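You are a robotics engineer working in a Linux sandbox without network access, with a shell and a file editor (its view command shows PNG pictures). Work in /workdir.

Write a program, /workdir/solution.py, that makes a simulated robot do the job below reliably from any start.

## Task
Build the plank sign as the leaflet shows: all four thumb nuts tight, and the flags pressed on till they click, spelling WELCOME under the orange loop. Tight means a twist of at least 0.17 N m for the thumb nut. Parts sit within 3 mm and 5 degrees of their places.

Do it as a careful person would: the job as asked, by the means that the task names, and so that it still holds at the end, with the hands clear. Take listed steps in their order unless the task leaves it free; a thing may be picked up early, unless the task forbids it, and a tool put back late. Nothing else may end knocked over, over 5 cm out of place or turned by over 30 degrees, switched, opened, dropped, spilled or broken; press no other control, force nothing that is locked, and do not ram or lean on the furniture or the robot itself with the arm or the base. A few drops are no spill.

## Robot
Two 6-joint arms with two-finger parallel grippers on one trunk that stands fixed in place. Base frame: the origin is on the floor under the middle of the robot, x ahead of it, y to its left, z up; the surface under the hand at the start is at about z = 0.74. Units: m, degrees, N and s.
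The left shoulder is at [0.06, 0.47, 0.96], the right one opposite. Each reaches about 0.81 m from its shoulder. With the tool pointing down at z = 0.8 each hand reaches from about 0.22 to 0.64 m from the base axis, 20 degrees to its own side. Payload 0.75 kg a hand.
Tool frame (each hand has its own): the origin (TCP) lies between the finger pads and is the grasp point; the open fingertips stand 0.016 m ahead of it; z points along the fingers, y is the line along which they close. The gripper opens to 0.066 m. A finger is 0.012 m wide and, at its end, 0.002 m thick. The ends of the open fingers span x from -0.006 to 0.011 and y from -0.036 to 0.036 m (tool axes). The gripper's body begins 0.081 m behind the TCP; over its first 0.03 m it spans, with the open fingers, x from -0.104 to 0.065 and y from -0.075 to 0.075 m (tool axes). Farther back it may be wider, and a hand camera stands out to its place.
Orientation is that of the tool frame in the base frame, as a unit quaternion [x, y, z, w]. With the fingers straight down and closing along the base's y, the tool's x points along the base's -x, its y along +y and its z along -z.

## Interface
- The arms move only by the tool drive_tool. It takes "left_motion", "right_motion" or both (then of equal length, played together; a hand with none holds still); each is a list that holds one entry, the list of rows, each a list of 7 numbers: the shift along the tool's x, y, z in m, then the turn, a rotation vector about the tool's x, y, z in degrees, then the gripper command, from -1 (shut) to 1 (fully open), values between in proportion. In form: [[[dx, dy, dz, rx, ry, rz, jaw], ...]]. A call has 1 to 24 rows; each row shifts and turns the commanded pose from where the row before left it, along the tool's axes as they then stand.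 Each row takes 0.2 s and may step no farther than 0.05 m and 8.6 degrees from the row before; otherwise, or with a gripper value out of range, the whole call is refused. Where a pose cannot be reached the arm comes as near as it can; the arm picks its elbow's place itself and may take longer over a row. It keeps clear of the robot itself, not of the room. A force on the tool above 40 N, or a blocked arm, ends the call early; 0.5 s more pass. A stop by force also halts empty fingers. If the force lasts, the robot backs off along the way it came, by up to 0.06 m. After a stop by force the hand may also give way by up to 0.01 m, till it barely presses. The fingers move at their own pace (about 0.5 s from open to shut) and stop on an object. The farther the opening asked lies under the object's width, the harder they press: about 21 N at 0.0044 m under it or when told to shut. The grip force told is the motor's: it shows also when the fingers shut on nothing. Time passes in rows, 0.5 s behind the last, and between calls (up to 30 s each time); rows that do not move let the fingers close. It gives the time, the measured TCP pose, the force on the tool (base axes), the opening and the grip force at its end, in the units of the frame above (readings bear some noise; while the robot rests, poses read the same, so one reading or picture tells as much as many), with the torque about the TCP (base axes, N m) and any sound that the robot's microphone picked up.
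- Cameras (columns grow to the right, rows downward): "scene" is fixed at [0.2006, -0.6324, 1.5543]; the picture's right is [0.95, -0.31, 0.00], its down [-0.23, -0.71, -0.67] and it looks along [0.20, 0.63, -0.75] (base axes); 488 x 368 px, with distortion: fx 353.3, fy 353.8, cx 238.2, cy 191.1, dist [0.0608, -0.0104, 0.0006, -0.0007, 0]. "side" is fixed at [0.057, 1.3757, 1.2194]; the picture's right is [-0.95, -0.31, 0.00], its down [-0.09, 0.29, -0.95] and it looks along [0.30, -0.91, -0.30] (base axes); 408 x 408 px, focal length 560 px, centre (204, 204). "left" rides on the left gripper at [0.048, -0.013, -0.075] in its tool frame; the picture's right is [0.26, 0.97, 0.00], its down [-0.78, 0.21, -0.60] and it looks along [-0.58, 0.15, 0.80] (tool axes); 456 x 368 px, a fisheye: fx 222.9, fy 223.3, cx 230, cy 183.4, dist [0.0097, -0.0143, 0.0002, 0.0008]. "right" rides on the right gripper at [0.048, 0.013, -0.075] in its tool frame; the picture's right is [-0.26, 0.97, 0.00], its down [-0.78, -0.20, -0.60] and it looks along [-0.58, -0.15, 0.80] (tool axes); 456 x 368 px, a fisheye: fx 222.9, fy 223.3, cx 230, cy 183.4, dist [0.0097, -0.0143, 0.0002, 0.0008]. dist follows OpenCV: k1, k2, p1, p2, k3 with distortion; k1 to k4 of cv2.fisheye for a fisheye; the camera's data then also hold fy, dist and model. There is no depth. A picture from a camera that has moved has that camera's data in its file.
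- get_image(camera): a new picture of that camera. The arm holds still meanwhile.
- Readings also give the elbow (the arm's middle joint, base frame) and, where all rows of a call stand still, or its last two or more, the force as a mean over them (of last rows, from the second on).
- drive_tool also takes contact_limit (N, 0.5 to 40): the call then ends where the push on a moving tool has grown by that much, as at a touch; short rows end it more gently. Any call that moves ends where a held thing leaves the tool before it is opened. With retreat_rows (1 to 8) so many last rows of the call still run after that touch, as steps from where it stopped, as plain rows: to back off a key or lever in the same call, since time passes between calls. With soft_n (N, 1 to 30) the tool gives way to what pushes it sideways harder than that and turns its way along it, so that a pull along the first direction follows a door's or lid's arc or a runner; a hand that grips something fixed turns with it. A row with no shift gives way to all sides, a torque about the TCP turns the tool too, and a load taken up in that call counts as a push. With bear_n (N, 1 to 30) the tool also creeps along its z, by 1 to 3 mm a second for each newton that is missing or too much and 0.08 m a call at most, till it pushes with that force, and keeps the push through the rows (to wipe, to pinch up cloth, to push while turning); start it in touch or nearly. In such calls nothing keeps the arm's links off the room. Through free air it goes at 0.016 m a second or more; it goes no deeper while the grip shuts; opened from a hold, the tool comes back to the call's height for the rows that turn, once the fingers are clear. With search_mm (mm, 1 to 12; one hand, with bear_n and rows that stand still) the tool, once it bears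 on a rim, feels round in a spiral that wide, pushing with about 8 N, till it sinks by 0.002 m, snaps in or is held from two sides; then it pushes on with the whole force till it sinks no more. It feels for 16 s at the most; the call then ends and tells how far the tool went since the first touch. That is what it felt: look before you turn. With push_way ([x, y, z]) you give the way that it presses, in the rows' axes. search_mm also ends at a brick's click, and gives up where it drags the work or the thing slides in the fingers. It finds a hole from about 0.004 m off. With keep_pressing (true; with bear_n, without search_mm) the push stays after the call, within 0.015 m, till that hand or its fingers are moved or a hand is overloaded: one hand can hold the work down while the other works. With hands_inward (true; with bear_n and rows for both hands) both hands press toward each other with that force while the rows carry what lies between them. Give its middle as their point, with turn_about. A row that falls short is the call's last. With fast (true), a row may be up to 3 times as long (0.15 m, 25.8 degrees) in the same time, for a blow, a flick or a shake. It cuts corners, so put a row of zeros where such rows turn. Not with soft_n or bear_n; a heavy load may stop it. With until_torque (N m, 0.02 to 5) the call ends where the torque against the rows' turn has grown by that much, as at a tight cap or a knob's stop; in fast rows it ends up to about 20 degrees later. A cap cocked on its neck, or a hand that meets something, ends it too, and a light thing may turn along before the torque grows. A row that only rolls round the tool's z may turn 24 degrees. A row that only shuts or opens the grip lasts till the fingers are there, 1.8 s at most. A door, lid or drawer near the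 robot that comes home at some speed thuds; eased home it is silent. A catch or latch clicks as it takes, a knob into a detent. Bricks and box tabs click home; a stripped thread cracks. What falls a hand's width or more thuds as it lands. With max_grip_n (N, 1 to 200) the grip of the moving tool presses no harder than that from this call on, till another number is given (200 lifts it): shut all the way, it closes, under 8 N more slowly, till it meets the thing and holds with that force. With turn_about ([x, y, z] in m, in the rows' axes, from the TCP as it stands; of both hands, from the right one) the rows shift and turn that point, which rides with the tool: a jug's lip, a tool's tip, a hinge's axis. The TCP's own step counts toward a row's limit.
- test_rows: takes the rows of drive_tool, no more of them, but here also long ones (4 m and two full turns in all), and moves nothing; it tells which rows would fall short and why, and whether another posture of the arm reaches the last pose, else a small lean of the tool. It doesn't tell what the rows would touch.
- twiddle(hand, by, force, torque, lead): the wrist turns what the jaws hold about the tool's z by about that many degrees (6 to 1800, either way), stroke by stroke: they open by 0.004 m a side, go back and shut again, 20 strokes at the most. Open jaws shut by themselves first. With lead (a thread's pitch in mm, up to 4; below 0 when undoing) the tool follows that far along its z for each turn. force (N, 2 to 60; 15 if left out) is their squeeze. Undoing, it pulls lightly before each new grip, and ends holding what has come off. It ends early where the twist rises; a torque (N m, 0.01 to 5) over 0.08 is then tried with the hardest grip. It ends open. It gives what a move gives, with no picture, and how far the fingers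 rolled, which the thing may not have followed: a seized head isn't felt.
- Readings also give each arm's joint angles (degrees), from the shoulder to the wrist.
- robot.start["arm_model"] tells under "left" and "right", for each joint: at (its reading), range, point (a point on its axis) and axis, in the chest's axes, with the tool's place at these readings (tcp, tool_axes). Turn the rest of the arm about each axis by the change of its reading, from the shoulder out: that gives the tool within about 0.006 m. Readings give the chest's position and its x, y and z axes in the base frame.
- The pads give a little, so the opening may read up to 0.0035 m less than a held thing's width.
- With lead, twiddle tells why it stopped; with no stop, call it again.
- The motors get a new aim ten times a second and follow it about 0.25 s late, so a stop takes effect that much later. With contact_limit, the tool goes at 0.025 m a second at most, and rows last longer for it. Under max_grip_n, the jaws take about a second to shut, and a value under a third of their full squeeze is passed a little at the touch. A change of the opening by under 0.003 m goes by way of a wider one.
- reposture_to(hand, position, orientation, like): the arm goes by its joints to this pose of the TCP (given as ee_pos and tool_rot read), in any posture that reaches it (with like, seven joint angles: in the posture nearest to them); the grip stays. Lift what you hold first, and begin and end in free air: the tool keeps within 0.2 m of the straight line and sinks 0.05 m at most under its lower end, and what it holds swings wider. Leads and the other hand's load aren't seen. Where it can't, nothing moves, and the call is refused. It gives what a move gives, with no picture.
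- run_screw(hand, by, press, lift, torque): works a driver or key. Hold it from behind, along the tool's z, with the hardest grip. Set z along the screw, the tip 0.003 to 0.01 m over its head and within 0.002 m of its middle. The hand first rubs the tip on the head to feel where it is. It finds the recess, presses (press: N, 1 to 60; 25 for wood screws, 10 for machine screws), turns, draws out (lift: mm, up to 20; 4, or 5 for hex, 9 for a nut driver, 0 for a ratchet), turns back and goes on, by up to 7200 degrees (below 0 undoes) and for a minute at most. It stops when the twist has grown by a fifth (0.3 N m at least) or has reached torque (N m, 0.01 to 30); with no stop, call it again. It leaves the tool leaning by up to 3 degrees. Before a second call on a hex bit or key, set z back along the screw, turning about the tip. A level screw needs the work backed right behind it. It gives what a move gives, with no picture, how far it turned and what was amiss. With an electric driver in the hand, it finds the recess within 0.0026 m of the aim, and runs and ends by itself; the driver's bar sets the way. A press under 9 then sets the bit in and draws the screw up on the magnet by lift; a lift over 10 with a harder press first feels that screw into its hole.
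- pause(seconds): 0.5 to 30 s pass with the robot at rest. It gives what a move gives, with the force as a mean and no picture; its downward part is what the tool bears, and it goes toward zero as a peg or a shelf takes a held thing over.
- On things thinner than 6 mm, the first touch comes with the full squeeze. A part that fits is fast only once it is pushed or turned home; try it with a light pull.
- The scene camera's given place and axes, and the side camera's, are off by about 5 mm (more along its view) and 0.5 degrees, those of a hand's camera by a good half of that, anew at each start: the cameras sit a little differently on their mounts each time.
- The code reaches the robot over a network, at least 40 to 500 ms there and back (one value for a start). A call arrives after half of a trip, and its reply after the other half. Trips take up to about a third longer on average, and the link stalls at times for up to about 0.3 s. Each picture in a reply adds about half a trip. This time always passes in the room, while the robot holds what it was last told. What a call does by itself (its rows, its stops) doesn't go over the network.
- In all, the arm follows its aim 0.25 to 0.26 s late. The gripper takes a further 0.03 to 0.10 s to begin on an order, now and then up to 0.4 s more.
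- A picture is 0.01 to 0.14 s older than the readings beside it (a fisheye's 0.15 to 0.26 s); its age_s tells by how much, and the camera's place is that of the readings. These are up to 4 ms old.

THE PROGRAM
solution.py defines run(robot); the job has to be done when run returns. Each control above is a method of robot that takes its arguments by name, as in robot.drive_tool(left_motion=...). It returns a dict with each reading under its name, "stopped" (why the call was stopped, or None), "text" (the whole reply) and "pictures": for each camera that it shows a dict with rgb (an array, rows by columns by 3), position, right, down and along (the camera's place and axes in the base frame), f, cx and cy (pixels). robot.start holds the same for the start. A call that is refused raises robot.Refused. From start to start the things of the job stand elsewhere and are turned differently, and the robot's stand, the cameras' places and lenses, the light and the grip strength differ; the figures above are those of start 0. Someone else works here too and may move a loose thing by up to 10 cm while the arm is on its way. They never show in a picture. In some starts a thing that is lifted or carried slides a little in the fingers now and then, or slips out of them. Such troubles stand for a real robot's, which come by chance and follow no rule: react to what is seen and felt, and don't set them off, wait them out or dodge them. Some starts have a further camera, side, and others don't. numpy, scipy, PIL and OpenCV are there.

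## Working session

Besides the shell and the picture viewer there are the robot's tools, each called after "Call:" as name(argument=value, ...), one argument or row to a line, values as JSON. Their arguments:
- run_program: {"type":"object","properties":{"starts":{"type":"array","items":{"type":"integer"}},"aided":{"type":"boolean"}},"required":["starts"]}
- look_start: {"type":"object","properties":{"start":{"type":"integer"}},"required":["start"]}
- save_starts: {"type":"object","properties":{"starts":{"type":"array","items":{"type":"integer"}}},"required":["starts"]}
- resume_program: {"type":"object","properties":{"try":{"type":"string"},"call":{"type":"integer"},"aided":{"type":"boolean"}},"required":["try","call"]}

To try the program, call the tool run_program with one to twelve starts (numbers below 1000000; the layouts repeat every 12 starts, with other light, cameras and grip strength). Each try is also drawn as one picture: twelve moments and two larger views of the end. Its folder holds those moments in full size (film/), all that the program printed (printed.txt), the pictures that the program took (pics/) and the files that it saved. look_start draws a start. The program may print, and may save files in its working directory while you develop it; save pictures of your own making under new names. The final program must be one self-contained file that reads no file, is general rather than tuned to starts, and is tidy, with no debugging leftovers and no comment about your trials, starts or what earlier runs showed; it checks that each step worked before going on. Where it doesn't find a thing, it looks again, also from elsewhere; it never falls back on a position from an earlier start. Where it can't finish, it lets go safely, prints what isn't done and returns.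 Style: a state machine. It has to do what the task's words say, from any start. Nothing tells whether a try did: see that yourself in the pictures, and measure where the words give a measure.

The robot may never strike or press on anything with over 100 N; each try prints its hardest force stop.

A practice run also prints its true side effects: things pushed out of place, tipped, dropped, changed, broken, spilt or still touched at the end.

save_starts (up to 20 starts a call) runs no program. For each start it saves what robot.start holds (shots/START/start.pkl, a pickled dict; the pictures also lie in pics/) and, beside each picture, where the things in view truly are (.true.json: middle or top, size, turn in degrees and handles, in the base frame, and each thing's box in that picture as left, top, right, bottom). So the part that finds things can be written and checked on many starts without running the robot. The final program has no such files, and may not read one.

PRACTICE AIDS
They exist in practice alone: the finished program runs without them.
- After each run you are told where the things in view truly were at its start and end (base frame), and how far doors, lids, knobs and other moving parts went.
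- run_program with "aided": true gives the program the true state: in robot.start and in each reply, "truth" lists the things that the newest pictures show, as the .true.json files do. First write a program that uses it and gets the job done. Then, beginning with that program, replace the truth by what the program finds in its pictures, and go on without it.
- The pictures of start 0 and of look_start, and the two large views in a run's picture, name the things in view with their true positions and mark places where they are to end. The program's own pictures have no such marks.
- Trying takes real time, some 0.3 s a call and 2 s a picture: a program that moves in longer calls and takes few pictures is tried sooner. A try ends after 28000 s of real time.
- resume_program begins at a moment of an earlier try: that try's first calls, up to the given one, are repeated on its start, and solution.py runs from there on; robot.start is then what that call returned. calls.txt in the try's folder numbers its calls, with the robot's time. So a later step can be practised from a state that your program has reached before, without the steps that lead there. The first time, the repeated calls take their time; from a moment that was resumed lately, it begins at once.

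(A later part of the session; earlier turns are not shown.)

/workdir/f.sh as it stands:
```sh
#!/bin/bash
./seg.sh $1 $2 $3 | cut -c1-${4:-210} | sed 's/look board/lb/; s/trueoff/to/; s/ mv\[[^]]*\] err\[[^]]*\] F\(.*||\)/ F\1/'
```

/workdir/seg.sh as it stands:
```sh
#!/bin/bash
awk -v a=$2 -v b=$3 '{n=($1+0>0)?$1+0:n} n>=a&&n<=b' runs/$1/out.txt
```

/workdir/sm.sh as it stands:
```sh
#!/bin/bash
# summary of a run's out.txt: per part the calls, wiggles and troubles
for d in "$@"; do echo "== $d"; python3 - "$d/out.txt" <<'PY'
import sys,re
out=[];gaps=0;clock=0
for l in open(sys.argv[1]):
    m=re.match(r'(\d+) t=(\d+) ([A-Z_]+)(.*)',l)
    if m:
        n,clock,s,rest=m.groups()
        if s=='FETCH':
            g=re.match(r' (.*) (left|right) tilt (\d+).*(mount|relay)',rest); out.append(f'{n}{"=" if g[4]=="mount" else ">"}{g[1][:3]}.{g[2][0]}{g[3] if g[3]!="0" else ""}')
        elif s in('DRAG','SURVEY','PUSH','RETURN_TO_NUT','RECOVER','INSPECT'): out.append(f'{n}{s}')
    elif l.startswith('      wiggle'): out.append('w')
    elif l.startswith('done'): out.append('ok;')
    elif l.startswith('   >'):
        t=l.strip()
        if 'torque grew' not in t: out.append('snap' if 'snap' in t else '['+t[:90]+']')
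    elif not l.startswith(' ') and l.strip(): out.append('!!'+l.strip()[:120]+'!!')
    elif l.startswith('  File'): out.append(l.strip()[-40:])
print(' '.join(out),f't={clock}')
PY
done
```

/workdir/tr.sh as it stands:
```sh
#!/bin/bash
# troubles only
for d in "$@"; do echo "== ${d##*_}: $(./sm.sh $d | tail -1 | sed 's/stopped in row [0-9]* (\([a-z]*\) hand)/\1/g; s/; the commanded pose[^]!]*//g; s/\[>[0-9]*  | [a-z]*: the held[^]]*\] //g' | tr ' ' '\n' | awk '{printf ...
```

```bash
cd /workdir; ./tr.sh runs/035_* | cut -c1-1100
```

```text
== start44: 44>O.r 55DRAG 72DRAG 86DRAG 355>str.l 400>nut.r 576>nut.r 1149>W.r8 1219>E.r8 1269>L.r31 1321>C.r8 1332=C.r8 [>1353 heard: pop |] snap w w snap ok; 1398=O.r w [>1466 heard: pop |] w snap w 1535PUSH 1555PUSH ok; 1613>E.r 1673INSPECT 1725PUSH 1744PUSH ok; 1761PUSH 1778PUSH ok; 1795PUSH 1808PUSH ok; 1828PUSH snap ok; 1839>O.r8 !!fetch: the fingers missed the O!! 1897PUSH 1913PUSH ok; 1943PUSH 1961PUSH ok; 1983PUSH 1998PUSH ok; !!the sign is built!! t=3786 
== start45: 44>E.r16 57>nut.r 67DRAG 83DRAG 99=pur.l !!present: left: the held thing left the tool!! ok; 159>bla.l 169=bla.l w w w w w ok; 396>str.l 434>nut.r 627>nut.r 813>nut.r8 1033>nut.r37 1222>W.r 1276>E.r 1324>L.l37 1378>C.r 1424>O.r 1470>M.r 1579INSPECT !!the sign is built!! t=3576 
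== start46: !!survey: not all parts are to be seen!! 88>M.r !!fetch: the M is not where it was!! 134>O.r8 147>M.r 164>nut.l 175DRAG 190DRAG 407>str.l 655>nut.r 1309>W.r24 1367>E.r 1414>L.r37 1611=E.r16 w w snap ok; 1693INSPECT !!the sign is built!! t=3484 
== start47: 44>C.r 56DRAG !!drag: the left hand does not reach [0.3 0.1 0.8]!! 109DRAG !!drag: the left hand does not reach [0.3 0.1 0.8]!! 153DRAG 166DRAG !!drag: the left hand does not reach [0.3 0.1 0.8]!! 216DRAG 232DRAG 247DRAG !!choose: no hand has a way to go on with the purple plank!! !!choose: no hand has a way to go on with the purple plank!! !!choose: no hand has a way to go on with the purple plank!! !!choose: no hand has a way to go on with the purple plank!! !!choose: no hand has a way to go on with the purple plank!! t=988 
== start48: 44>W.l16 57>nut.r8 !!fetch: the nut is not where it was!! 104>nut.r8 116DRAG 133DRAG 183>bla.l 361>nut.r 591>nut.r8 1186>E.r8 1253>L.r8 1264=L.l !!fetch: the L is not where it was!! 1313=L.l8 w w w w snap ok; 1402>C.r8 1414=C.l w w snap ok; 1475>O.r8 1522=M.r16 w w snap ok; 1591>E.l48 1637INSPECT !!the sign is built!! t=3275 
== start49: 44>M.r 57>nut.r8 76DRAG 88DRAG 259>str.l8 309>nut.r8 526>nut.r8 971>nut.r37 1165>W.r8 1296>C.r16 !!fetch: the right hand does not reach [ 0.3 -0.2  0.8]!! 1348>C.r16 1364=C.r w w snap ok; 1442=O.r16 [>1474 heard: pop |] w snap w 1511PUSH 1527PUSH ok; 1546=M.r w w w snap ok; 1660=E.r16 w snap [>1705 heard: pop |] 1709PUSH snap ok; 1720INSPECT 1772PUSH 1790PUSH ok; 1808PUSH 1825PUSH ok; 1846PUSH 1862PUSH ok; 1884PUSH snap ok; 1907PUSH 1920PUSH ok; 1939PUSH 1952PUSH ok; 1970PUSH 1983PUSH ok; !!the sign is built!! t=3708 
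== start50: 44>O.r 53>nut.r 66DRAG 79DRAG 96DRAG 109DRAG 121DRAG 143DRAG 157=pur.l !!present: left: the held thing left the tool!! !!survey: not all parts are to be seen!! ok; 262=bla.l !!present: left: the held thing left the tool!! 319=bla.l !!fetch: the black plank is not where it was!! 472>str.l 734=nut.r w w !!thread: the nut does not go on!! 1099>nut.r 1281>nut.r24 1293=nut.l w w w ok; 1839>E.r24 1854=E.l w w snap ok; 1917INSPECT !!the sign is built!! t=4177 
== start51: 44>M.r8 53>nut.r 68>nut.l24 78DRAG 94DRAG 290>nut.r 477>nut.r !!fetch: the nut is not where it was!! 524>nut.r 1228>W.r 1271>E.r 1317>L.r16 1363>C.r 1411>O.r 1532INSPECT !!the sign is built!! t=3071 
== start52: 44>C.r 56>nut.r8 67DRAG 85DRAG 250>str.l 288>nut.r 497>nut.r 911>nut.r24 1122>W.r8 1171>E.r 1219>L.r8 1460INSPECT !!the sign is built!! t=2773 
== start53: 44DRAG 59DRAG 76DRAG 222>str.l 670>nut.r 883>nut.r 895=nut.l w w w w !!thread: the board is not where it was!! 1091=nut.l [>1101  | left: the force on the tool passed its limit at 40 N (the] !!fetch: left: the force on the tool passed its limit at 40 N (the readings are from after the sto!! 1147=nut.l w w !!run_down: the nut does not get tight!! 1798RETURN_TO_NUT !!run_down: the nut does not get tight!! 2253RETURN_TO_NUT !!return_to_nut: the nut is not where it was!! 2302RETURN_TO_NUT !!return_to_nut: the fingers missed the nut!! 2353RETURN_TO_NUT !!return_to_nut: the nut is not where it was!! 2405RETURN_TO_NUT !!return_to_nut: the nut is not where it was!! t=4087 
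== start54: 44>nut.r 57>nut.r 67>nut.r24 87DRAG 102DRAG 156>bla.l 282>str.l 324>nut.r 540>nut.r 736=nut.r !!present: right: the held thing left the tool!! 792=nut.r !!fetch: the nut is not where it was!! 840=nut.r w !!thread: the nut does not go on!! 951=nut.r w !!thread: the nut does not go on!! 1038=nut.r w !!run_down: the nut does not get tight!! 1586RETURN_TO_NUT !!return_to_nut: the fingers missed the nut!! 1636RETURN_TO_NUT !!return_to_nut: the nut is not where it was!! 1686RETURN_TO_NUT !!run_down: the nut does not get tight!! t=3801 
== start55: 44>L.r16 !!fetch: the L is not where it was!! 90>C.r16 106>W.l24 120>W.l31 133>W.l31 144>W.l31 155>W.l31 173>W.l31 185>W.l31 194>W.l31 209>W.l31 221>W.l31 231>W.l31 246>W.l31 265>W.l31 282>W.l31 295>W.l31 306>W.l31 317>W.l31 328>W.l31 344>W.l31 356>W.l31 370>W.l31 381>W.l31 395>W.l31 410>W.l31 426>W.l31 438>W.l31 450>W.l31 462>W.l31 476>W.l31 489>W.l31 502>W.l31 516>W.l31 535>W.l31 551>W.l31 564>W.l31 575>W.l31 588>W.l31 604>W.l31 615>W.l31 627>W.l31 639>W.l31 655>W.l31 664>W.l31 681>W.l31 698>W.l31 715>W.l31 729>W.l31 740>W.l31 757>W.l31 768>W.l31 780>W.l31 790>W.l31 800>W.l31 811>W.l31 824>W.l31 840>W.l31 851>W.l31 862>W.l31 873>W.l31 886>W.l31 895>W.l31 909>W.l31 925>W.l31 937>W.l31 952>W.l31 970>W.l31 984>W.l31 997>W.l31 1010>W.l31 1023>W.l31 1033>W.l31 1049>W.l31 1062>W.l31 1079>W.l31 1092>W.l31 1105>W.l31 1123>W.l31 1138>W.l31 1152>W.l31 1162>W.l31 1172>W.l31 1183>W.l31 1197>W.l31 1209>W.l31 1219>W.l31 1234>W.l31 1244>W.l31 1257>W.l31 1269>W.l31 1284>W.l31 1301>W.l31 1313>W.l31 1326>W.l31 1337>W.l31 1349>W.l31 1367>W.l31 1377>W.l31 1393>W.l31 1406>W.l31 1422>W.l31 1
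```

```bash
cd /workdir && ./f.sh 035_start55 40 200 200 | grep -v "CHOOSE\|MAKE_WAY" | head -50; ./f.sh 035_start47 40 262 170 | grep -v "CHOOSE\|MAKE_WAY\|RECOVER" | head -60
```

```text
44 t=78 FETCH L right tilt 16 open 16 cost 4.9 from [457.1 -34.1 752.1] to [449.2 -143.5 756.0] relay
  46 look L m0.21/56 mv[-0.4 1.2 -1.0 -6.5] err[-55.2 4.3 -0.9 -2.4] F[-0.4 1.1 3.5]
fetch: the L is not where it was
46 t=112 RECOVER
49 t=119 SURVEY
    bo m0.94 C m1.00 L m0.99 E m0.97 W m0.96 O m0.95 M m0.94 E m0.97 pu m0.96 gr m0.98 bl m0.94 st m0.96 st m0.99 nu m0.96 nu m0.98 nu m0.96 nu m0.91 cpu 59
90 t=193 FETCH C right tilt 16 open 16 cost 5.3 from [360.4 62.1 752.0] to [369.2 -143.5 756.0] relay
  92 look C m1.00/44 mv[0.9 0.6 2.0 -0.4] err[-2.4 1.7 2.0 0.4] F[-2.7 -4.6 2.1]
  96 look C m1.00/44 mv[-0.2 -0.3 -0.8 -0.1] err[-2.5 1.4 1.2 0.3] F[-3.9 -6.0 2.5]
      shut 31.5 of 32.0 F[10.9 16.5 -1.2]
102 t=243 RELAY
106 t=255 FETCH W left tilt 24 open 16 cost 7.6 from [479.6 60.4 751.6] to [569.2 76.5 752.0] relay
  109 look W m0.98/60 mv[-0.1 0.5 -0.2 -0.3] err[-2.3 0.6 -0.7 0.4] F[-4.0 5.7 4.3]
  112 look W m0.95/60 mv[-0.2 0.2 0.0 0.0] err[-2.5 0.8 -0.6 0.4] F[5.8 -5.4 -7.0]
      shut 44.9 of 46.0 F[9.1 -9.5 -0.4]
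115 t=277 RELAY
120 t=287 FETCH W left tilt 31 open 16 cost 8.8 from [569.2 76.5 752.0] to [569.2 56.5 752.0] relay
  122 look W m0.98/60 mv[0.2 -0.0 -1.4 0.5] err[-3.5 1.7 -1.4 0.4] F[-4.1 2.2 3.5]
  125 look W m0.95/59 mv[-0.2 0.0 0.5 0.5] err[-3.7 1.7 -0.9 0.8] F[0.1 -0.4 -7.0]
      shut 44.9 of 46.0 F[12.6 -8.3 -1.5]
130 t=304 RELAY
133 t=311 FETCH W left tilt 31 open 16 cost 8.2 from [569.2 56.5 752.0] to [569.2 76.5 752.0] relay
  135 look W m0.98/59 mv[1.7 -0.8 -1.2 -0.8] err[-3.0 0.9 -1.2 0.1] F[-8.6 6.4 2.7]
  138 look W m0.95/59 mv[-0.4 0.3 0.5 -0.1] err[-3.3 1.1 -0.7 -0.0] F[-4.0 2.3 2.5]
      shut 44.9 of 46.0 F[-13.2 9.8 4.4]
140 t=326 RELAY
144 t=334 FETCH W left tilt 31 open 16 cost 8.8 from [569.2 76.5 752.0] to [569.2 56.5 752.0] relay
  146 look W m0.98/59 mv[2.0 -0.7 -1.1 0.2] err[-2.7 1.0 -1.1 0.1] F[-4.7 2.6 3.0]
  149 look W m0.97/59 mv[0.1 0.1 0.3 0.1] err[-2.6 1.2 -0.8 0.2] F[2.0 -1.0 -7.1]
      shut 44.9 of 46.0 F[2.3 -1.6 2.6]
151 t=346 RELAY
155 t=354 FETCH W left tilt 31 open 16 cost 8.2 from [569.2 56.5 752.0] to [569.2 76.5 752.0] relay
  157 look W m0.98/59 mv[1.8 0.7 -1.4 0.0] err[-2.8 1.4 -1.4 -0.1] F[2.4 -2.4 4.2]
  160 look W m0.93/59 mv[-0.2 0.4 0.6 0.0] err[-3.1 1.7 -0.8 -0.1] F[5.3 -3.6 -6.9]
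      shut 44.9 of 46.0 F[-10.5 7.1 4.6]
169 t=377 RELAY
173 t=386 FETCH W left tilt 31 open 16 cost 8.8 from [569.2 76.5 752.0] to [569.2 56.5 752.0] relay
  175 look W m1.00/60 mv[-0.7 -0.9 -1.4 -0.4] err[-3.3 0.8 -1.4 0.5] F[-7.8 4.7 3.5]
  177 look W m0.93/59 mv[-0.0 -0.1 0.3 0.2] err[-3.3 0.7 -1.1 0.7] F[-8.2 5.0 4.7]
      shut 44.9 of 46.0 F[11.6 -8.1 -0.3]
181 t=399 RELAY
185 t=407 FETCH W left tilt 31 open 16 cost 8.2 from [569.2 56.5 752.0] to [569.2 76.5 752.0] relay
  187 look W m0.98/60 mv[-0.2 -0.4 -1.5 -0.9] err[-2.9 1.3 -1.5 -0.0] F[-5.4 3.7 3.3]
  189 look W m0.97/59 mv[-0.2 -0.3 0.5 -0.1] err[-3.0 1.0 -1.0 -0.1] F[-13.8 10.2 4.2]
      shut 44.9 of 46.0 F[-9.4 7.3 4.8]
191 t=420 RELAY
194 t=427 FETCH W left tilt 31 open 16 cost 8.8 from [569.2 76.5 752.0] to [569.2 56.5 752.0] relay
  196 look W m0.98/59 mv[-0.7 -0.3 -1.2 0.1] err[-3.4 1.4 -1.2 -0.0] F[-5.3 2.9 2.1]
  199 look W m0.97/59 mv[-0.1 0.1 0.6 -0.0] err[-3.5 1.5 -0.7 -0.0] F[0.5 -0.5 -7.1]
      shut 44.9 of 46.0 F[0.0 -0.5 -1.0]
44 t=74 FETCH C right tilt 0 open 16 cost 4.4 from [331.8 -86.1 751.6] to [336.7 -265.7 756.0] relay
  46 look C m1.00/50 mv[-0.4 -0.9 -1.5 1.0] err[-8.1 -2.6 -1.9 0.5] F[-2.3 -1.6 1.9]
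  49 look C m0.96/50 mv[0.8 1.3 0.9 -0.9] err[-7.3 -1.3 -0.9 -0.4] F[0.4 1.1 -4.4]
      shut 31.4 of 32.0 F[0.7 2.0 -1.1]
53 t=118 RELAY
56 t=126 DRAG left [482.4 23.3 1.1] -> [457.1 36.6 -1.4]
  59 lb m0.96/212 mv[2.7 1.1 -1.6 0.1] err[-4.3 -0.2 -1.8 0.2] F[-5.2 8.7 3.4]
  61 lb m0.89/160 mv[1.6 -0.5 -0.8 0.2] err[-2.7 -0.7 -2.7 0.3] F[1.4 -0.8 4.9]
  63 lb m0.87/169 mv[-0.6 -0.2 0.1 -0.0] err[-3.3 -1.0 -2.6 0.3] F[-7.0 8.5 2.2]
      shut 4.8 of 6.0 F[-0.8 2.0 4.4]
drag: the left hand does not reach [0.3 0.1 0.8]
68 t=149 SURVEY
    bo m0.96 E m0.99 C m0.97 E m0.99 L m0.96 O m0.96 M m0.94 pu m0.97 W m0.94 gr m0.97 st m0.98 st m0.95 bl m0.92 nu m1.00 nu m0.94 nu m1.00 nu m0.94 cpu 58
109 t=220 DRAG left [482.6 23.2 1.1] -> [385.4 3.6 15.5]
drag: the left hand does not reach [0.3 0.1 0.8]
112 t=255 SURVEY
    bo m0.96 E m1.00 L m0.98 E m1.00 C m0.97 M m0.95 O m0.98 W m0.95 pu m0.98 gr m0.97 st m0.99 bl m0.93 st m0.96 nu m0.96 nu m0.96 nu m0.98 nu m0.95 cpu 55
153 t=326 DRAG left [482.7 23.1 1.1] -> [468.1 46.7 -6.7]
  156 lb m0.89/196 mv[1.5 1.7 -0.9 0.1] err[-5.2 0.3 -1.2 0.2] F[-6.9 10.5 1.6]
  159 lb m0.82/138 mv[0.3 -0.5 0.4 -0.1] err[-4.8 -0.1 -0.8 0.1] F[-0.5 1.3 -8.2]
      shut 4.8 of 6.0 F[2.0 -2.7 6.1]
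  166 lb m0.77/142 mv[-0.5 0.3 1.7 -0.3] err[-5.6 0.8 0.7 0.6] F[0.7 -0.6 -6.5]
166 t=379 DRAG left [468.9 48.4 -6.4] -> [426.9 54.5 -2.4]
  168 lb m0.94/218 mv[1.8 -0.8 -2.1 0.1] err[-3.8 -0.1 -1.4 0.7] F[5.6 -9.5 -4.7]
  170 lb m0.87/157 mv[1.2 -0.2 -0.9 -0.0] err[-2.7 -0.3 -2.3 0.7] F[-1.6 0.5 4.5]
  172 lb m0.91/168 mv[0.1 -0.2 -0.0 -0.1] err[-2.5 -0.5 -2.3 0.6] F[-5.3 5.7 3.3]
drag: the left hand does not reach [0.3 0.1 0.8]
175 t=396 SURVEY
    bo m0.93 E m0.99 E m1.00 C m0.98 O m0.98 M m0.96 L m0.97 W m0.98 pu m0.99 gr m0.98 st m0.97 bl m0.93 st m0.97 nu m0.94 nu m0.94 nu m0.93 nu m0.88 cpu 82
216 t=467 DRAG right [467.2 46.4 -6.6] -> [404.0 44.2 3.0]
  218 lb m0.89/202 mv[-0.4 -1.4 0.2 0.2] err[-7.6 -2.7 0.2 0.6] F[-6.7 -15.5 2.4]
  220 lb m0.82/155 mv[0.1 -0.0 -0.4 -0.4] err[-7.5 -2.7 -0.3 0.2] F[1.4 2.0 3.0]
  222 lb m0.83/156 mv[0.1 0.2 0.0 0.1] err[-7.4 -2.5 -0.2 0.3] F[-7.8 -15.4 3.0]
      shut 5.0 of 6.0 F[0.4 0.0 5.8]
  232 lb m0.90/249 mv[-1.1 1.8 0.5 0.2] err[-7.3 -1.2 -0.4 -0.6] F[1.3 1.2 -7.4]
232 t=525 DRAG left [409.8 40.4 2.4] -> [398.6 18.4 9.5]
  235 lb m0.83/188 mv[1.4 2.7 0.7 0.4] err[-6.0 1.5 0.2 -0.2] F[-6.2 13.8 0.4]
  237 lb m0.76/164 mv[0.2 0.3 -0.3 -0.0] err[-5.8 1.8 -0.1 -0.2] F[0.8 -2.4 3.7]
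      shut 4.8 of 6.0 F[-0.1 -1.0 -0.4]
  247 lb m0.88/183 mv[0.7 -1.0 -0.3 -0.6] err[-6.1 1.8 -0.1 0.1] F[0.8 -1.3 -7.1]
247 t=556 DRAG right [406.5 24.7 10.1] -> [480.1 -3.8 39.1]
  250 lb m0.83/165 mv[-0.8 -3.7 0.6 -0.3] err[-6.8 -1.9 0.5 -0.2] F[-6.0 -11.5 1.5]
  252 lb m0.86/85 mv[-0.2 0.3 -0.5 -0.1] err[-7.1 -1.6 -0.1 -0.3] F[1.0 1.9 4.0]
      shut 4.8 of 6.0 F[0.2 -1.3 0.3]
  261 lb m0.80/83 mv[0.8 0.5 -2.0 -0.6] err[-7.0 0.4 -2.0 0.0] F[3.7 3.7 -5.7]
choose: no hand has a way to go on with the purple plank
```

```bash
cd /workdir && ./f.sh 035_start53 883 1290 200 | grep -v "CHOOSE\|MAKE_WAY\|  roll\|gaps\|  shut" | sed 's/F\[[^]]*\] ||//' | cut -c1-150 | head -70
```

```text
  883 lb m0.67/6  nut m0.88/23 err[0.7 -0.1 0.5 0.0] to[-1.1 -0.0 -0.5 0.0] tilt 0
done: nut
883 t=1557 FETCH nut right tilt 0 open 16 cost 4.9 from [375.9 -343.0 757.1] to [263.6 -31.5 753.0] relay
  886 look nut m1.00/22 mv[-0.2 -0.1 -2.0 0.0] err[0.7 3.9 -1.4 0.0] F[1.5 0.3 4.6]
  888 look nut m1.00/20 mv[0.5 -0.1 0.5 0.0] err[1.1 3.8 -0.9 0.0] F[0.0 -0.1 4.1]
890 t=1578 RELAY
895 t=1589 FETCH nut left tilt 0 open 16 cost 0.2 from [263.6 -31.5 753.0] to [318.8 190.4 780.3] mount
  898 look nut m0.97/24 mv[0.0 0.7 -1.6 0.0] err[-3.4 2.2 -1.1 0.0] F[0.8 -2.2 3.5]
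  900 look nut m0.95/20 mv[0.0 0.4 0.8 -0.0] err[-3.4 2.6 -0.3 0.0] F[0.7 -2.0 4.2]
903 t=1604 PRESENT
  907 lb m0.33/2 mv[-0.1 -1.4 0.0 0.1] err[-4.3 4.0 -0.9 0.6] F[-8.2 -9.7 1.3]
  914 lb m0.00/0  nut m0.60/12 err[-0.8 0.1 2.4 0.0] to[1.4 -0.0 32.5 0.0] tilt 1
914 t=1629 THREAD
  916 lb m0.00/0  nut m1.00/12 err[-1.0 0.7 2.2 0.0] to[1.4 -1.0 15.5 0.0] tilt 0
  919 lb m0.00/0  nut m0.94/12 err[-0.2 0.8 2.2 0.0] to[0.4 -0.0 11.5 0.0] tilt 0
      wiggle 9 left 4.1 F[-0.9 0.6 10.6]
  929 lb m1.00/1  nut m1.00/12 err[-0.6 -0.4 2.2 0.0] to[-0.6 1.0 5.5 0.0] tilt 0
  931 lb m1.00/1  nut m1.00/12 err[0.3 -0.9 -1.8 0.0] to[-1.1 1.5 7.5 0.0] tilt 0
  939 lb m1.00/1  nut m1.00/12 err[0.7 4.3 -9.7 0.0] to[-2.8 -2.9 18.5 0.0] tilt 2
  948 lb m0.00/0  nut m0.64/12 err[0.9 1.1 -1.6 0.0] to[1.2 -3.1 23.5 0.0] tilt 3
  957 lb m0.00/0  nut m1.00/12 err[-0.1 0.9 0.2 0.0] to[0.4 1.0 13.5 0.0] tilt 2
  964 lb m0.00/0  nut m1.00/12 err[-1.1 1.7 2.3 0.0] to[0.3 -0.0 13.5 0.0] tilt 2
      wiggle 11 left 5.4 F[-1.8 0.7 5.5]
  976 lb m1.00/1  nut m1.00/12 err[0.3 0.4 2.2 0.0] to[-1.7 0.1 5.5 0.0] tilt 0
  978 lb m0.00/0  nut m1.00/12 err[-0.1 0.9 2.4 0.0] to[-1.7 -0.9 15.5 0.0] tilt 0
  986 lb m0.00/0  nut m0.94/12 err[0.2 1.4 1.6 0.0] to[-0.7 0.0 11.5 0.0] tilt 0
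  990 lb m0.00/0  nut m1.00/12 err[-0.4 0.2 2.1 0.0] to[0.3 -0.0 11.5 0.0] tilt 0
      wiggle 10 left 4.2 F[-1.6 1.0 12.7]
  1001 lb m1.00/1  nut m1.00/12 err[-0.8 1.1 2.1 0.0] to[-0.2 -0.5 5.5 0.0] tilt 0
  1003 lb m1.00/1  nut m1.00/12 err[-0.1 0.0 -0.7 0.0] to[-1.1 0.6 8.5 0.0] tilt 1
  1010 lb m1.00/1  nut m1.00/12 err[0.5 -0.9 -6.0 0.0] to[-2.0 1.7 14.5 0.0] tilt 2
  1019 lb m1.00/1  nut m1.00/12 err[-0.1 1.6 -11.5 0.0] to[-1.7 -0.8 20.5 0.0] tilt 3
  1025 lb m1.00/1  nut m1.00/12 err[0.7 0.6 -15.4 0.0] to[-2.6 0.3 24.5 0.0] tilt 4
  1033 lb m1.00/1  nut m1.00/12 err[0.7 1.6 -19.4 0.0] to[-2.7 -0.7 28.5 0.0] tilt 4
      wiggle 11 left -0.6 F[-3.9 3.5 1.8]
  1045 lb m0.00/1  nut m0.66/12 err[8.0 -9.0 -19.5 0.0] to[-0.1 0.5 20.5 0.0] tilt 4
thread: the board is not where it was
1045 t=1930 RECOVER
1050 t=1944 SURVEY
    bo m0.92 pu m0.98 bl m0.92 gr m0.99 st m1.00 st m0.99 nu m0.98 nu m0.96 nu m0.98 O m0.99 L m0.96 E m0.99 E m0.99 C m0.97 W m0.97 M m0.96 nu m0.89 
1091 t=2007 FETCH nut left tilt 0 open 16 cost 0.5 from [282.2 236.0 752.8] to [304.5 198.0 779.7] mount
  1094 look nut m0.76/23 mv[1.2 -1.3 -2.4 -0.0] err[-5.6 2.8 -2.2 0.0] F[2.2 -0.8 4.4]
  1096 look nut m0.73/20 mv[0.4 -0.2 -1.1 -0.0] err[-5.2 2.6 -3.3 0.0] F[1.6 -1.6 4.6]
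   >1101  | stopped in row 1 (left hand): the force on the tool passed its limit at 40 N (the readings are from 
fetch: stopped in row 1 (left hand): the force on the tool passed its limit at 40 N (the readings are from after the stop); the commanded pose is now 
1101 t=2052 RECOVER
1106 t=2059 SURVEY
    bo m0.91 pu m0.99 bl m0.93 gr m0.98 st m0.99 st m0.98 nu m1.00 nu m0.98 nu m0.95 O m0.99 E m1.00 C m0.97 L m0.96 E m0.99 M m0.96 W m0.98 nu m0.88 
1147 t=2122 FETCH nut left tilt 0 open 16 cost 0.5 from [281.2 234.2 752.7] to [304.4 197.9 779.9] mount
  1150 look nut m0.79/23 mv[1.0 -1.3 -3.2 -0.0] err[-5.8 1.9 -3.0 0.0] F[1.7 -1.1 5.4]
  1153 look nut m0.73/20 mv[-0.2 -0.5 -0.3 0.0] err[-5.9 1.4 -3.3 0.0] F[0.1 0.6 3.3]
1156 t=2165 PRESENT
  1160 lb m1.00/2 mv[0.6 -0.2 -0.7 0.1] err[-4.2 3.5 -1.0 1.0] F[-6.7 -9.5 1.6]
  1168 lb m0.00/0  nut m0.31/12 err[-0.7 -0.2 -4.7 0.0] to[-1.8 5.6 37.5 0.0] tilt 179
1168 t=2190 THREAD
  1170 lb m0.00/0  nut m0.49/12 err[1.0 -1.0 -3.8 0.0] to[-1.1 0.6 21.5 0.0] tilt 179
  1176 lb m0.00/0  nut m0.48/12 err[-0.8 -0.2 -4.7 0.0] to[-1.0 1.6 17.5 0.0] tilt 179
  1178 lb m0.00/0  nut m0.55/12 err[0.5 -1.0 -4.1 0.0] to[0.9 0.4 17.5 0.0] tilt 179
  1182 lb m0.00/0  nut m0.60/12 err[1.0 -0.7 -4.0 0.0] to[-1.0 1.6 18.5 0.0] tilt 179
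      wiggle 12 left 2.5 F[-3.5 6.4 4.9]
  1195 lb m0.00/0  nut m0.66/12 err[1.8 -0.5 -3.8 0.0] to[-0.9 3.6 9.5 0.0] tilt 179
  1197 lb m0.00/0  nut m0.72/12 err[1.7 -0.9 -3.1 0.0] to[-0.9 3.6 18.5 0.0] tilt 179
  1201 lb m0.00/0  nut m0.83/12 err[1.8 -0.5 -3.4 0.0] to[-1.1 0.6 17.5 0.0] tilt 180
      wiggle 13 left -0.7 F[1.4 -0.5 1.8]
  1215 lb m0.00/0  nut m0.66/12 err[0.7 1.1 -3.2 0.0] to[-0.7 -0.9 4.5 0.0] tilt 179
1215 t=2344 START_NUT
1215 t=2344 RUN_DOWN
  1217 lb m0.00/0  nut m0.64/19 err[0.5 0.8 0.6 0.0] to[-0.7 -0.9 -0.5 0.0] tilt 180
  1248 lb m0.00/0  nut m0.66/20 err[0.9 0.8 -1.9 0.0] to[-1.7 -0.8 -0.5 0.0] tilt 180
  1279 lb m0.00/0  nut m0.69/20 err[0.8 0.8 -1.8 0.0] to[-1.7 -0.8 -0.5 0.0] tilt 180
```

```bash
cd /workdir && ./f.sh 035_start54 730 1130 200 | grep -v "CHOOSE\|MAKE_WAY\|  roll\|gaps\|  shut" | sed 's/F\[[^]]*\] ||//' | cut -c1-150 | awk '!/ lb /||NR%2' | head -50
```

```text
732 t=1442 VERIFY
done: nut
736 t=1451 FETCH nut right tilt 0 open 16 cost 0.2 from [429.9 -183.6 757.0] to [319.2 -47.2 778.6] mount
  739 look nut m0.94/23 mv[-1.5 2.1 -2.4 0.0] err[-4.6 1.5 -1.9 0.0] F[-1.4 -1.0 3.5]
  741 look nut m1.00/20 mv[0.1 0.1 1.2 0.0] err[-4.5 1.6 -0.7 0.0] F[1.6 1.7 3.3]
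744 t=1466 PRESENT
   >745  | stopped in row 11 (right hand): the held thing left the tool; the commanded pose is now the measured
present: stopped in row 11 (right hand): the held thing left the tool; the commanded pose is now the measured one
745 t=1469 RECOVER
751 t=1477 SURVEY
    bo m0.88 pu m0.99 bl m0.91 gr m0.99 st m1.00 st m1.00 nu m0.98 nu m0.98 C m0.96 W m0.98 E m0.98 M m0.99 L m0.96 E m0.96 O m0.94 nu m0.92 nu m0.74 
792 t=1544 FETCH nut right tilt 0 open 16 cost 0.2 from [400.6 -154.7 756.9] to [319.0 -47.6 780.4] mount
  794 look nut m0.76/23 mv[1.0 1.0 -4.7 -0.0] err[-5.4 1.2 -4.2 0.0] F[-0.5 -1.6 3.1]
  796 look nut m0.66/20 mv[0.8 0.6 -0.6 -0.0] err[-4.5 1.9 -4.8 0.0] F[1.8 1.9 3.6]
fetch: the nut is not where it was
796 t=1580 RECOVER
799 t=1586 SURVEY
    bo m0.93 pu m0.99 bl m0.92 gr m0.99 st m0.97 st m0.99 nu m1.00 nu m0.99 W m0.98 C m0.96 E m0.97 M m0.99 L m0.97 E m0.94 O m0.92 nu m0.87 nu m0.71 
840 t=1654 FETCH nut right tilt 0 open 16 cost 0.3 from [400.6 -154.7 757.1] to [319.0 -47.3 780.7] mount
  842 look nut m0.91/23 mv[1.4 0.3 -5.0 0.0] err[-5.1 0.6 -4.4 0.0] F[1.6 -0.1 2.9]
  844 look nut m0.73/20 mv[0.6 0.2 -0.2 0.0] err[-4.4 0.9 -4.6 0.0] F[1.5 1.9 3.6]
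848 t=1695 PRESENT
  858 lb m0.82/8  nut m0.69/13 err[-0.1 -0.3 -3.5 0.0] to[-2.1 -4.0 36.5 0.0] tilt 179
858 t=1716 THREAD
  860 lb m1.00/9  nut m0.83/14 err[3.2 -0.4 -3.3 0.0] to[-0.1 -2.0 19.5 0.0] tilt 180
  873 lb m1.00/10  nut m0.72/14 err[4.0 -1.2 -4.1 0.0] to[-5.1 0.1 16.5 0.0] tilt 180
  886 lb m1.00/9  nut m0.60/14 err[3.9 -0.7 -3.7 0.0] to[-3.1 -1.0 17.5 0.0] tilt 180
      wiggle 14 left 2.6 F[-1.0 -2.7 6.2]
  901 lb m1.00/10  nut m0.58/14 err[4.5 -1.0 -4.6 0.0] to[-8.1 1.1 9.5 0.0] tilt 179
thread: the nut does not go on
903 t=1830 RECOVER
910 t=1849 SURVEY
    bo m0.90 pu m0.98 bl m0.92 gr m0.99 st m0.95 st m1.00 nu m0.98 nu m0.99 L m0.98 C m0.96 E m1.00 W m0.97 E m0.97 M m0.98 O m0.93 nu m0.89 nu m0.72 
951 t=1916 FETCH nut right tilt 0 open 16 cost 0.4 from [396.4 -156.9 757.2] to [320.4 -49.2 780.4] mount
  953 look nut m0.76/23 mv[1.8 0.3 -5.9 -0.0] err[-4.8 0.4 -5.2 0.0] F[-1.4 -0.4 2.9]
  956 look nut m0.73/20 mv[0.2 0.3 0.8 -0.0] err[-4.6 0.7 -4.3 0.0] F[-6.7 -8.2 3.3]
958 t=1956 PRESENT
  969 lb m0.80/4  nut m0.63/13 err[-0.2 -0.8 -4.2 0.0] to[-1.1 -3.0 37.5 0.0] tilt 179
969 t=1983 THREAD
  971 lb m0.50/1  nut m0.65/13 err[1.9 -3.6 -4.1 0.0] to[-1.1 -0.0 20.5 0.0] tilt 179
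      wiggle 12 left 3.0 F[0.0 2.0 7.3]
thread: the nut does not go on
989 t=2060 RECOVER
997 t=2084 SURVEY
    bo m0.90 pu m0.98 bl m0.91 gr m0.99 st m0.89 st m0.99 nu m1.00 nu m0.98 L m0.99 E m1.00 C m0.95 M m0.98 E m0.98 W m0.94 O m0.93 nu m0.87 nu m0.70 
1038 t=2151 FETCH nut right tilt 0 open 16 cost 0.5 from [393.6 -158.2 757.1] to [321.3 -50.2 780.1] mount
  1040 look nut m0.82/23 mv[1.2 0.5 -5.4 -0.0] err[-5.2 0.3 -4.7 0.0] F[2.8 1.5 2.9]
  1042 look nut m0.79/20 mv[0.7 -0.2 0.0 -0.0] err[-4.4 0.1 -4.7 0.0] F[1.2 0.6 4.2]
1046 t=2193 PRESENT
  1049 lb m0.82/23 mv[0.3 0.6 1.5 0.3] err[-6.0 1.3 1.4 0.1] F[-5.5 4.9 3.2]
```

```bash
cd /workdir; ls; wc -l src/*; cat build.sh; cat v/conf.json
```

```text
__pycache__
build.sh
cal1.py
cal2.py
cal3.py
cal4.py
cal5.py
cases.py
dev.py
e1.py
ed.py
f.sh
fing.py
geo1.py
geo2.py
geo3.py
geo4.py
geo5.py
j1.py
j2.py
lay.py
lg.py
mock.py
mont.py
nuts.py
old
pics
rect.py
redo.py
runs
seg.sh
shots
sm.sh
solution.py
src
start0
t1.py
t2.py
t3.py
t4.py
t5.py
t6.py
t7.py
tr.sh
v
w1.py
w10.py
w11.py
w12.py
w13.py
w14.py
w15.py
w16.py
w17.py
w18.py
w19.py
w2.py
w20.py
w21.py
w22.py
w23.py
w24.py
w25.py
w26.py
w27.py
w28.py
w29.py
w3.py
w30.py
w31.py
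w32.py
w33.py
w34.py
w35.py
w4.py
w5.py
w6.py
w7.py
w8.py
w9.py
   328 src/arm.py
    92 src/calib.py
    85 src/cam.py
   102 src/drag.py
   131 src/find.py
   345 src/fit.py
     6 src/head.txt
   511 src/job.py
   112 src/kin.py
   179 src/plan.py
   125 src/scene.py
    58 src/shapes.py
   114 src/x.py
  2188 total
#!/bin/bash
# ./build.sh [harness]: joins the sources into solution.py
cd /workdir; python3 - "$@" <<'PY'
import sys
parts=[open(f'src/{f}.py').read() for f in 'kin shapes cam fit arm calib find scene plan drag job'.split()]
imports=['from collections import namedtuple','','import cv2','import numpy as np','from scipy.optimize import linear_sum_assignment','from scipy.spatial.transform import Rotation as Rot']
body=['\n'.join(l for l in p.split('\n') if not l.startswith(('import ','from '))).strip('\n') for p in parts]
head=open('src/head.txt').read()
text=head+'\n'.join(imports)+'\n\n'+'\n\n\n'.join(body)+'\n'
for f in sys.argv[1:]: text+='\n\n'+open(f'src/{f}.py').read()
open('solution.py','w').write(text)
PY
python3 -m py_compile solution.py
{"setbacks":7,"wall":4500}
```

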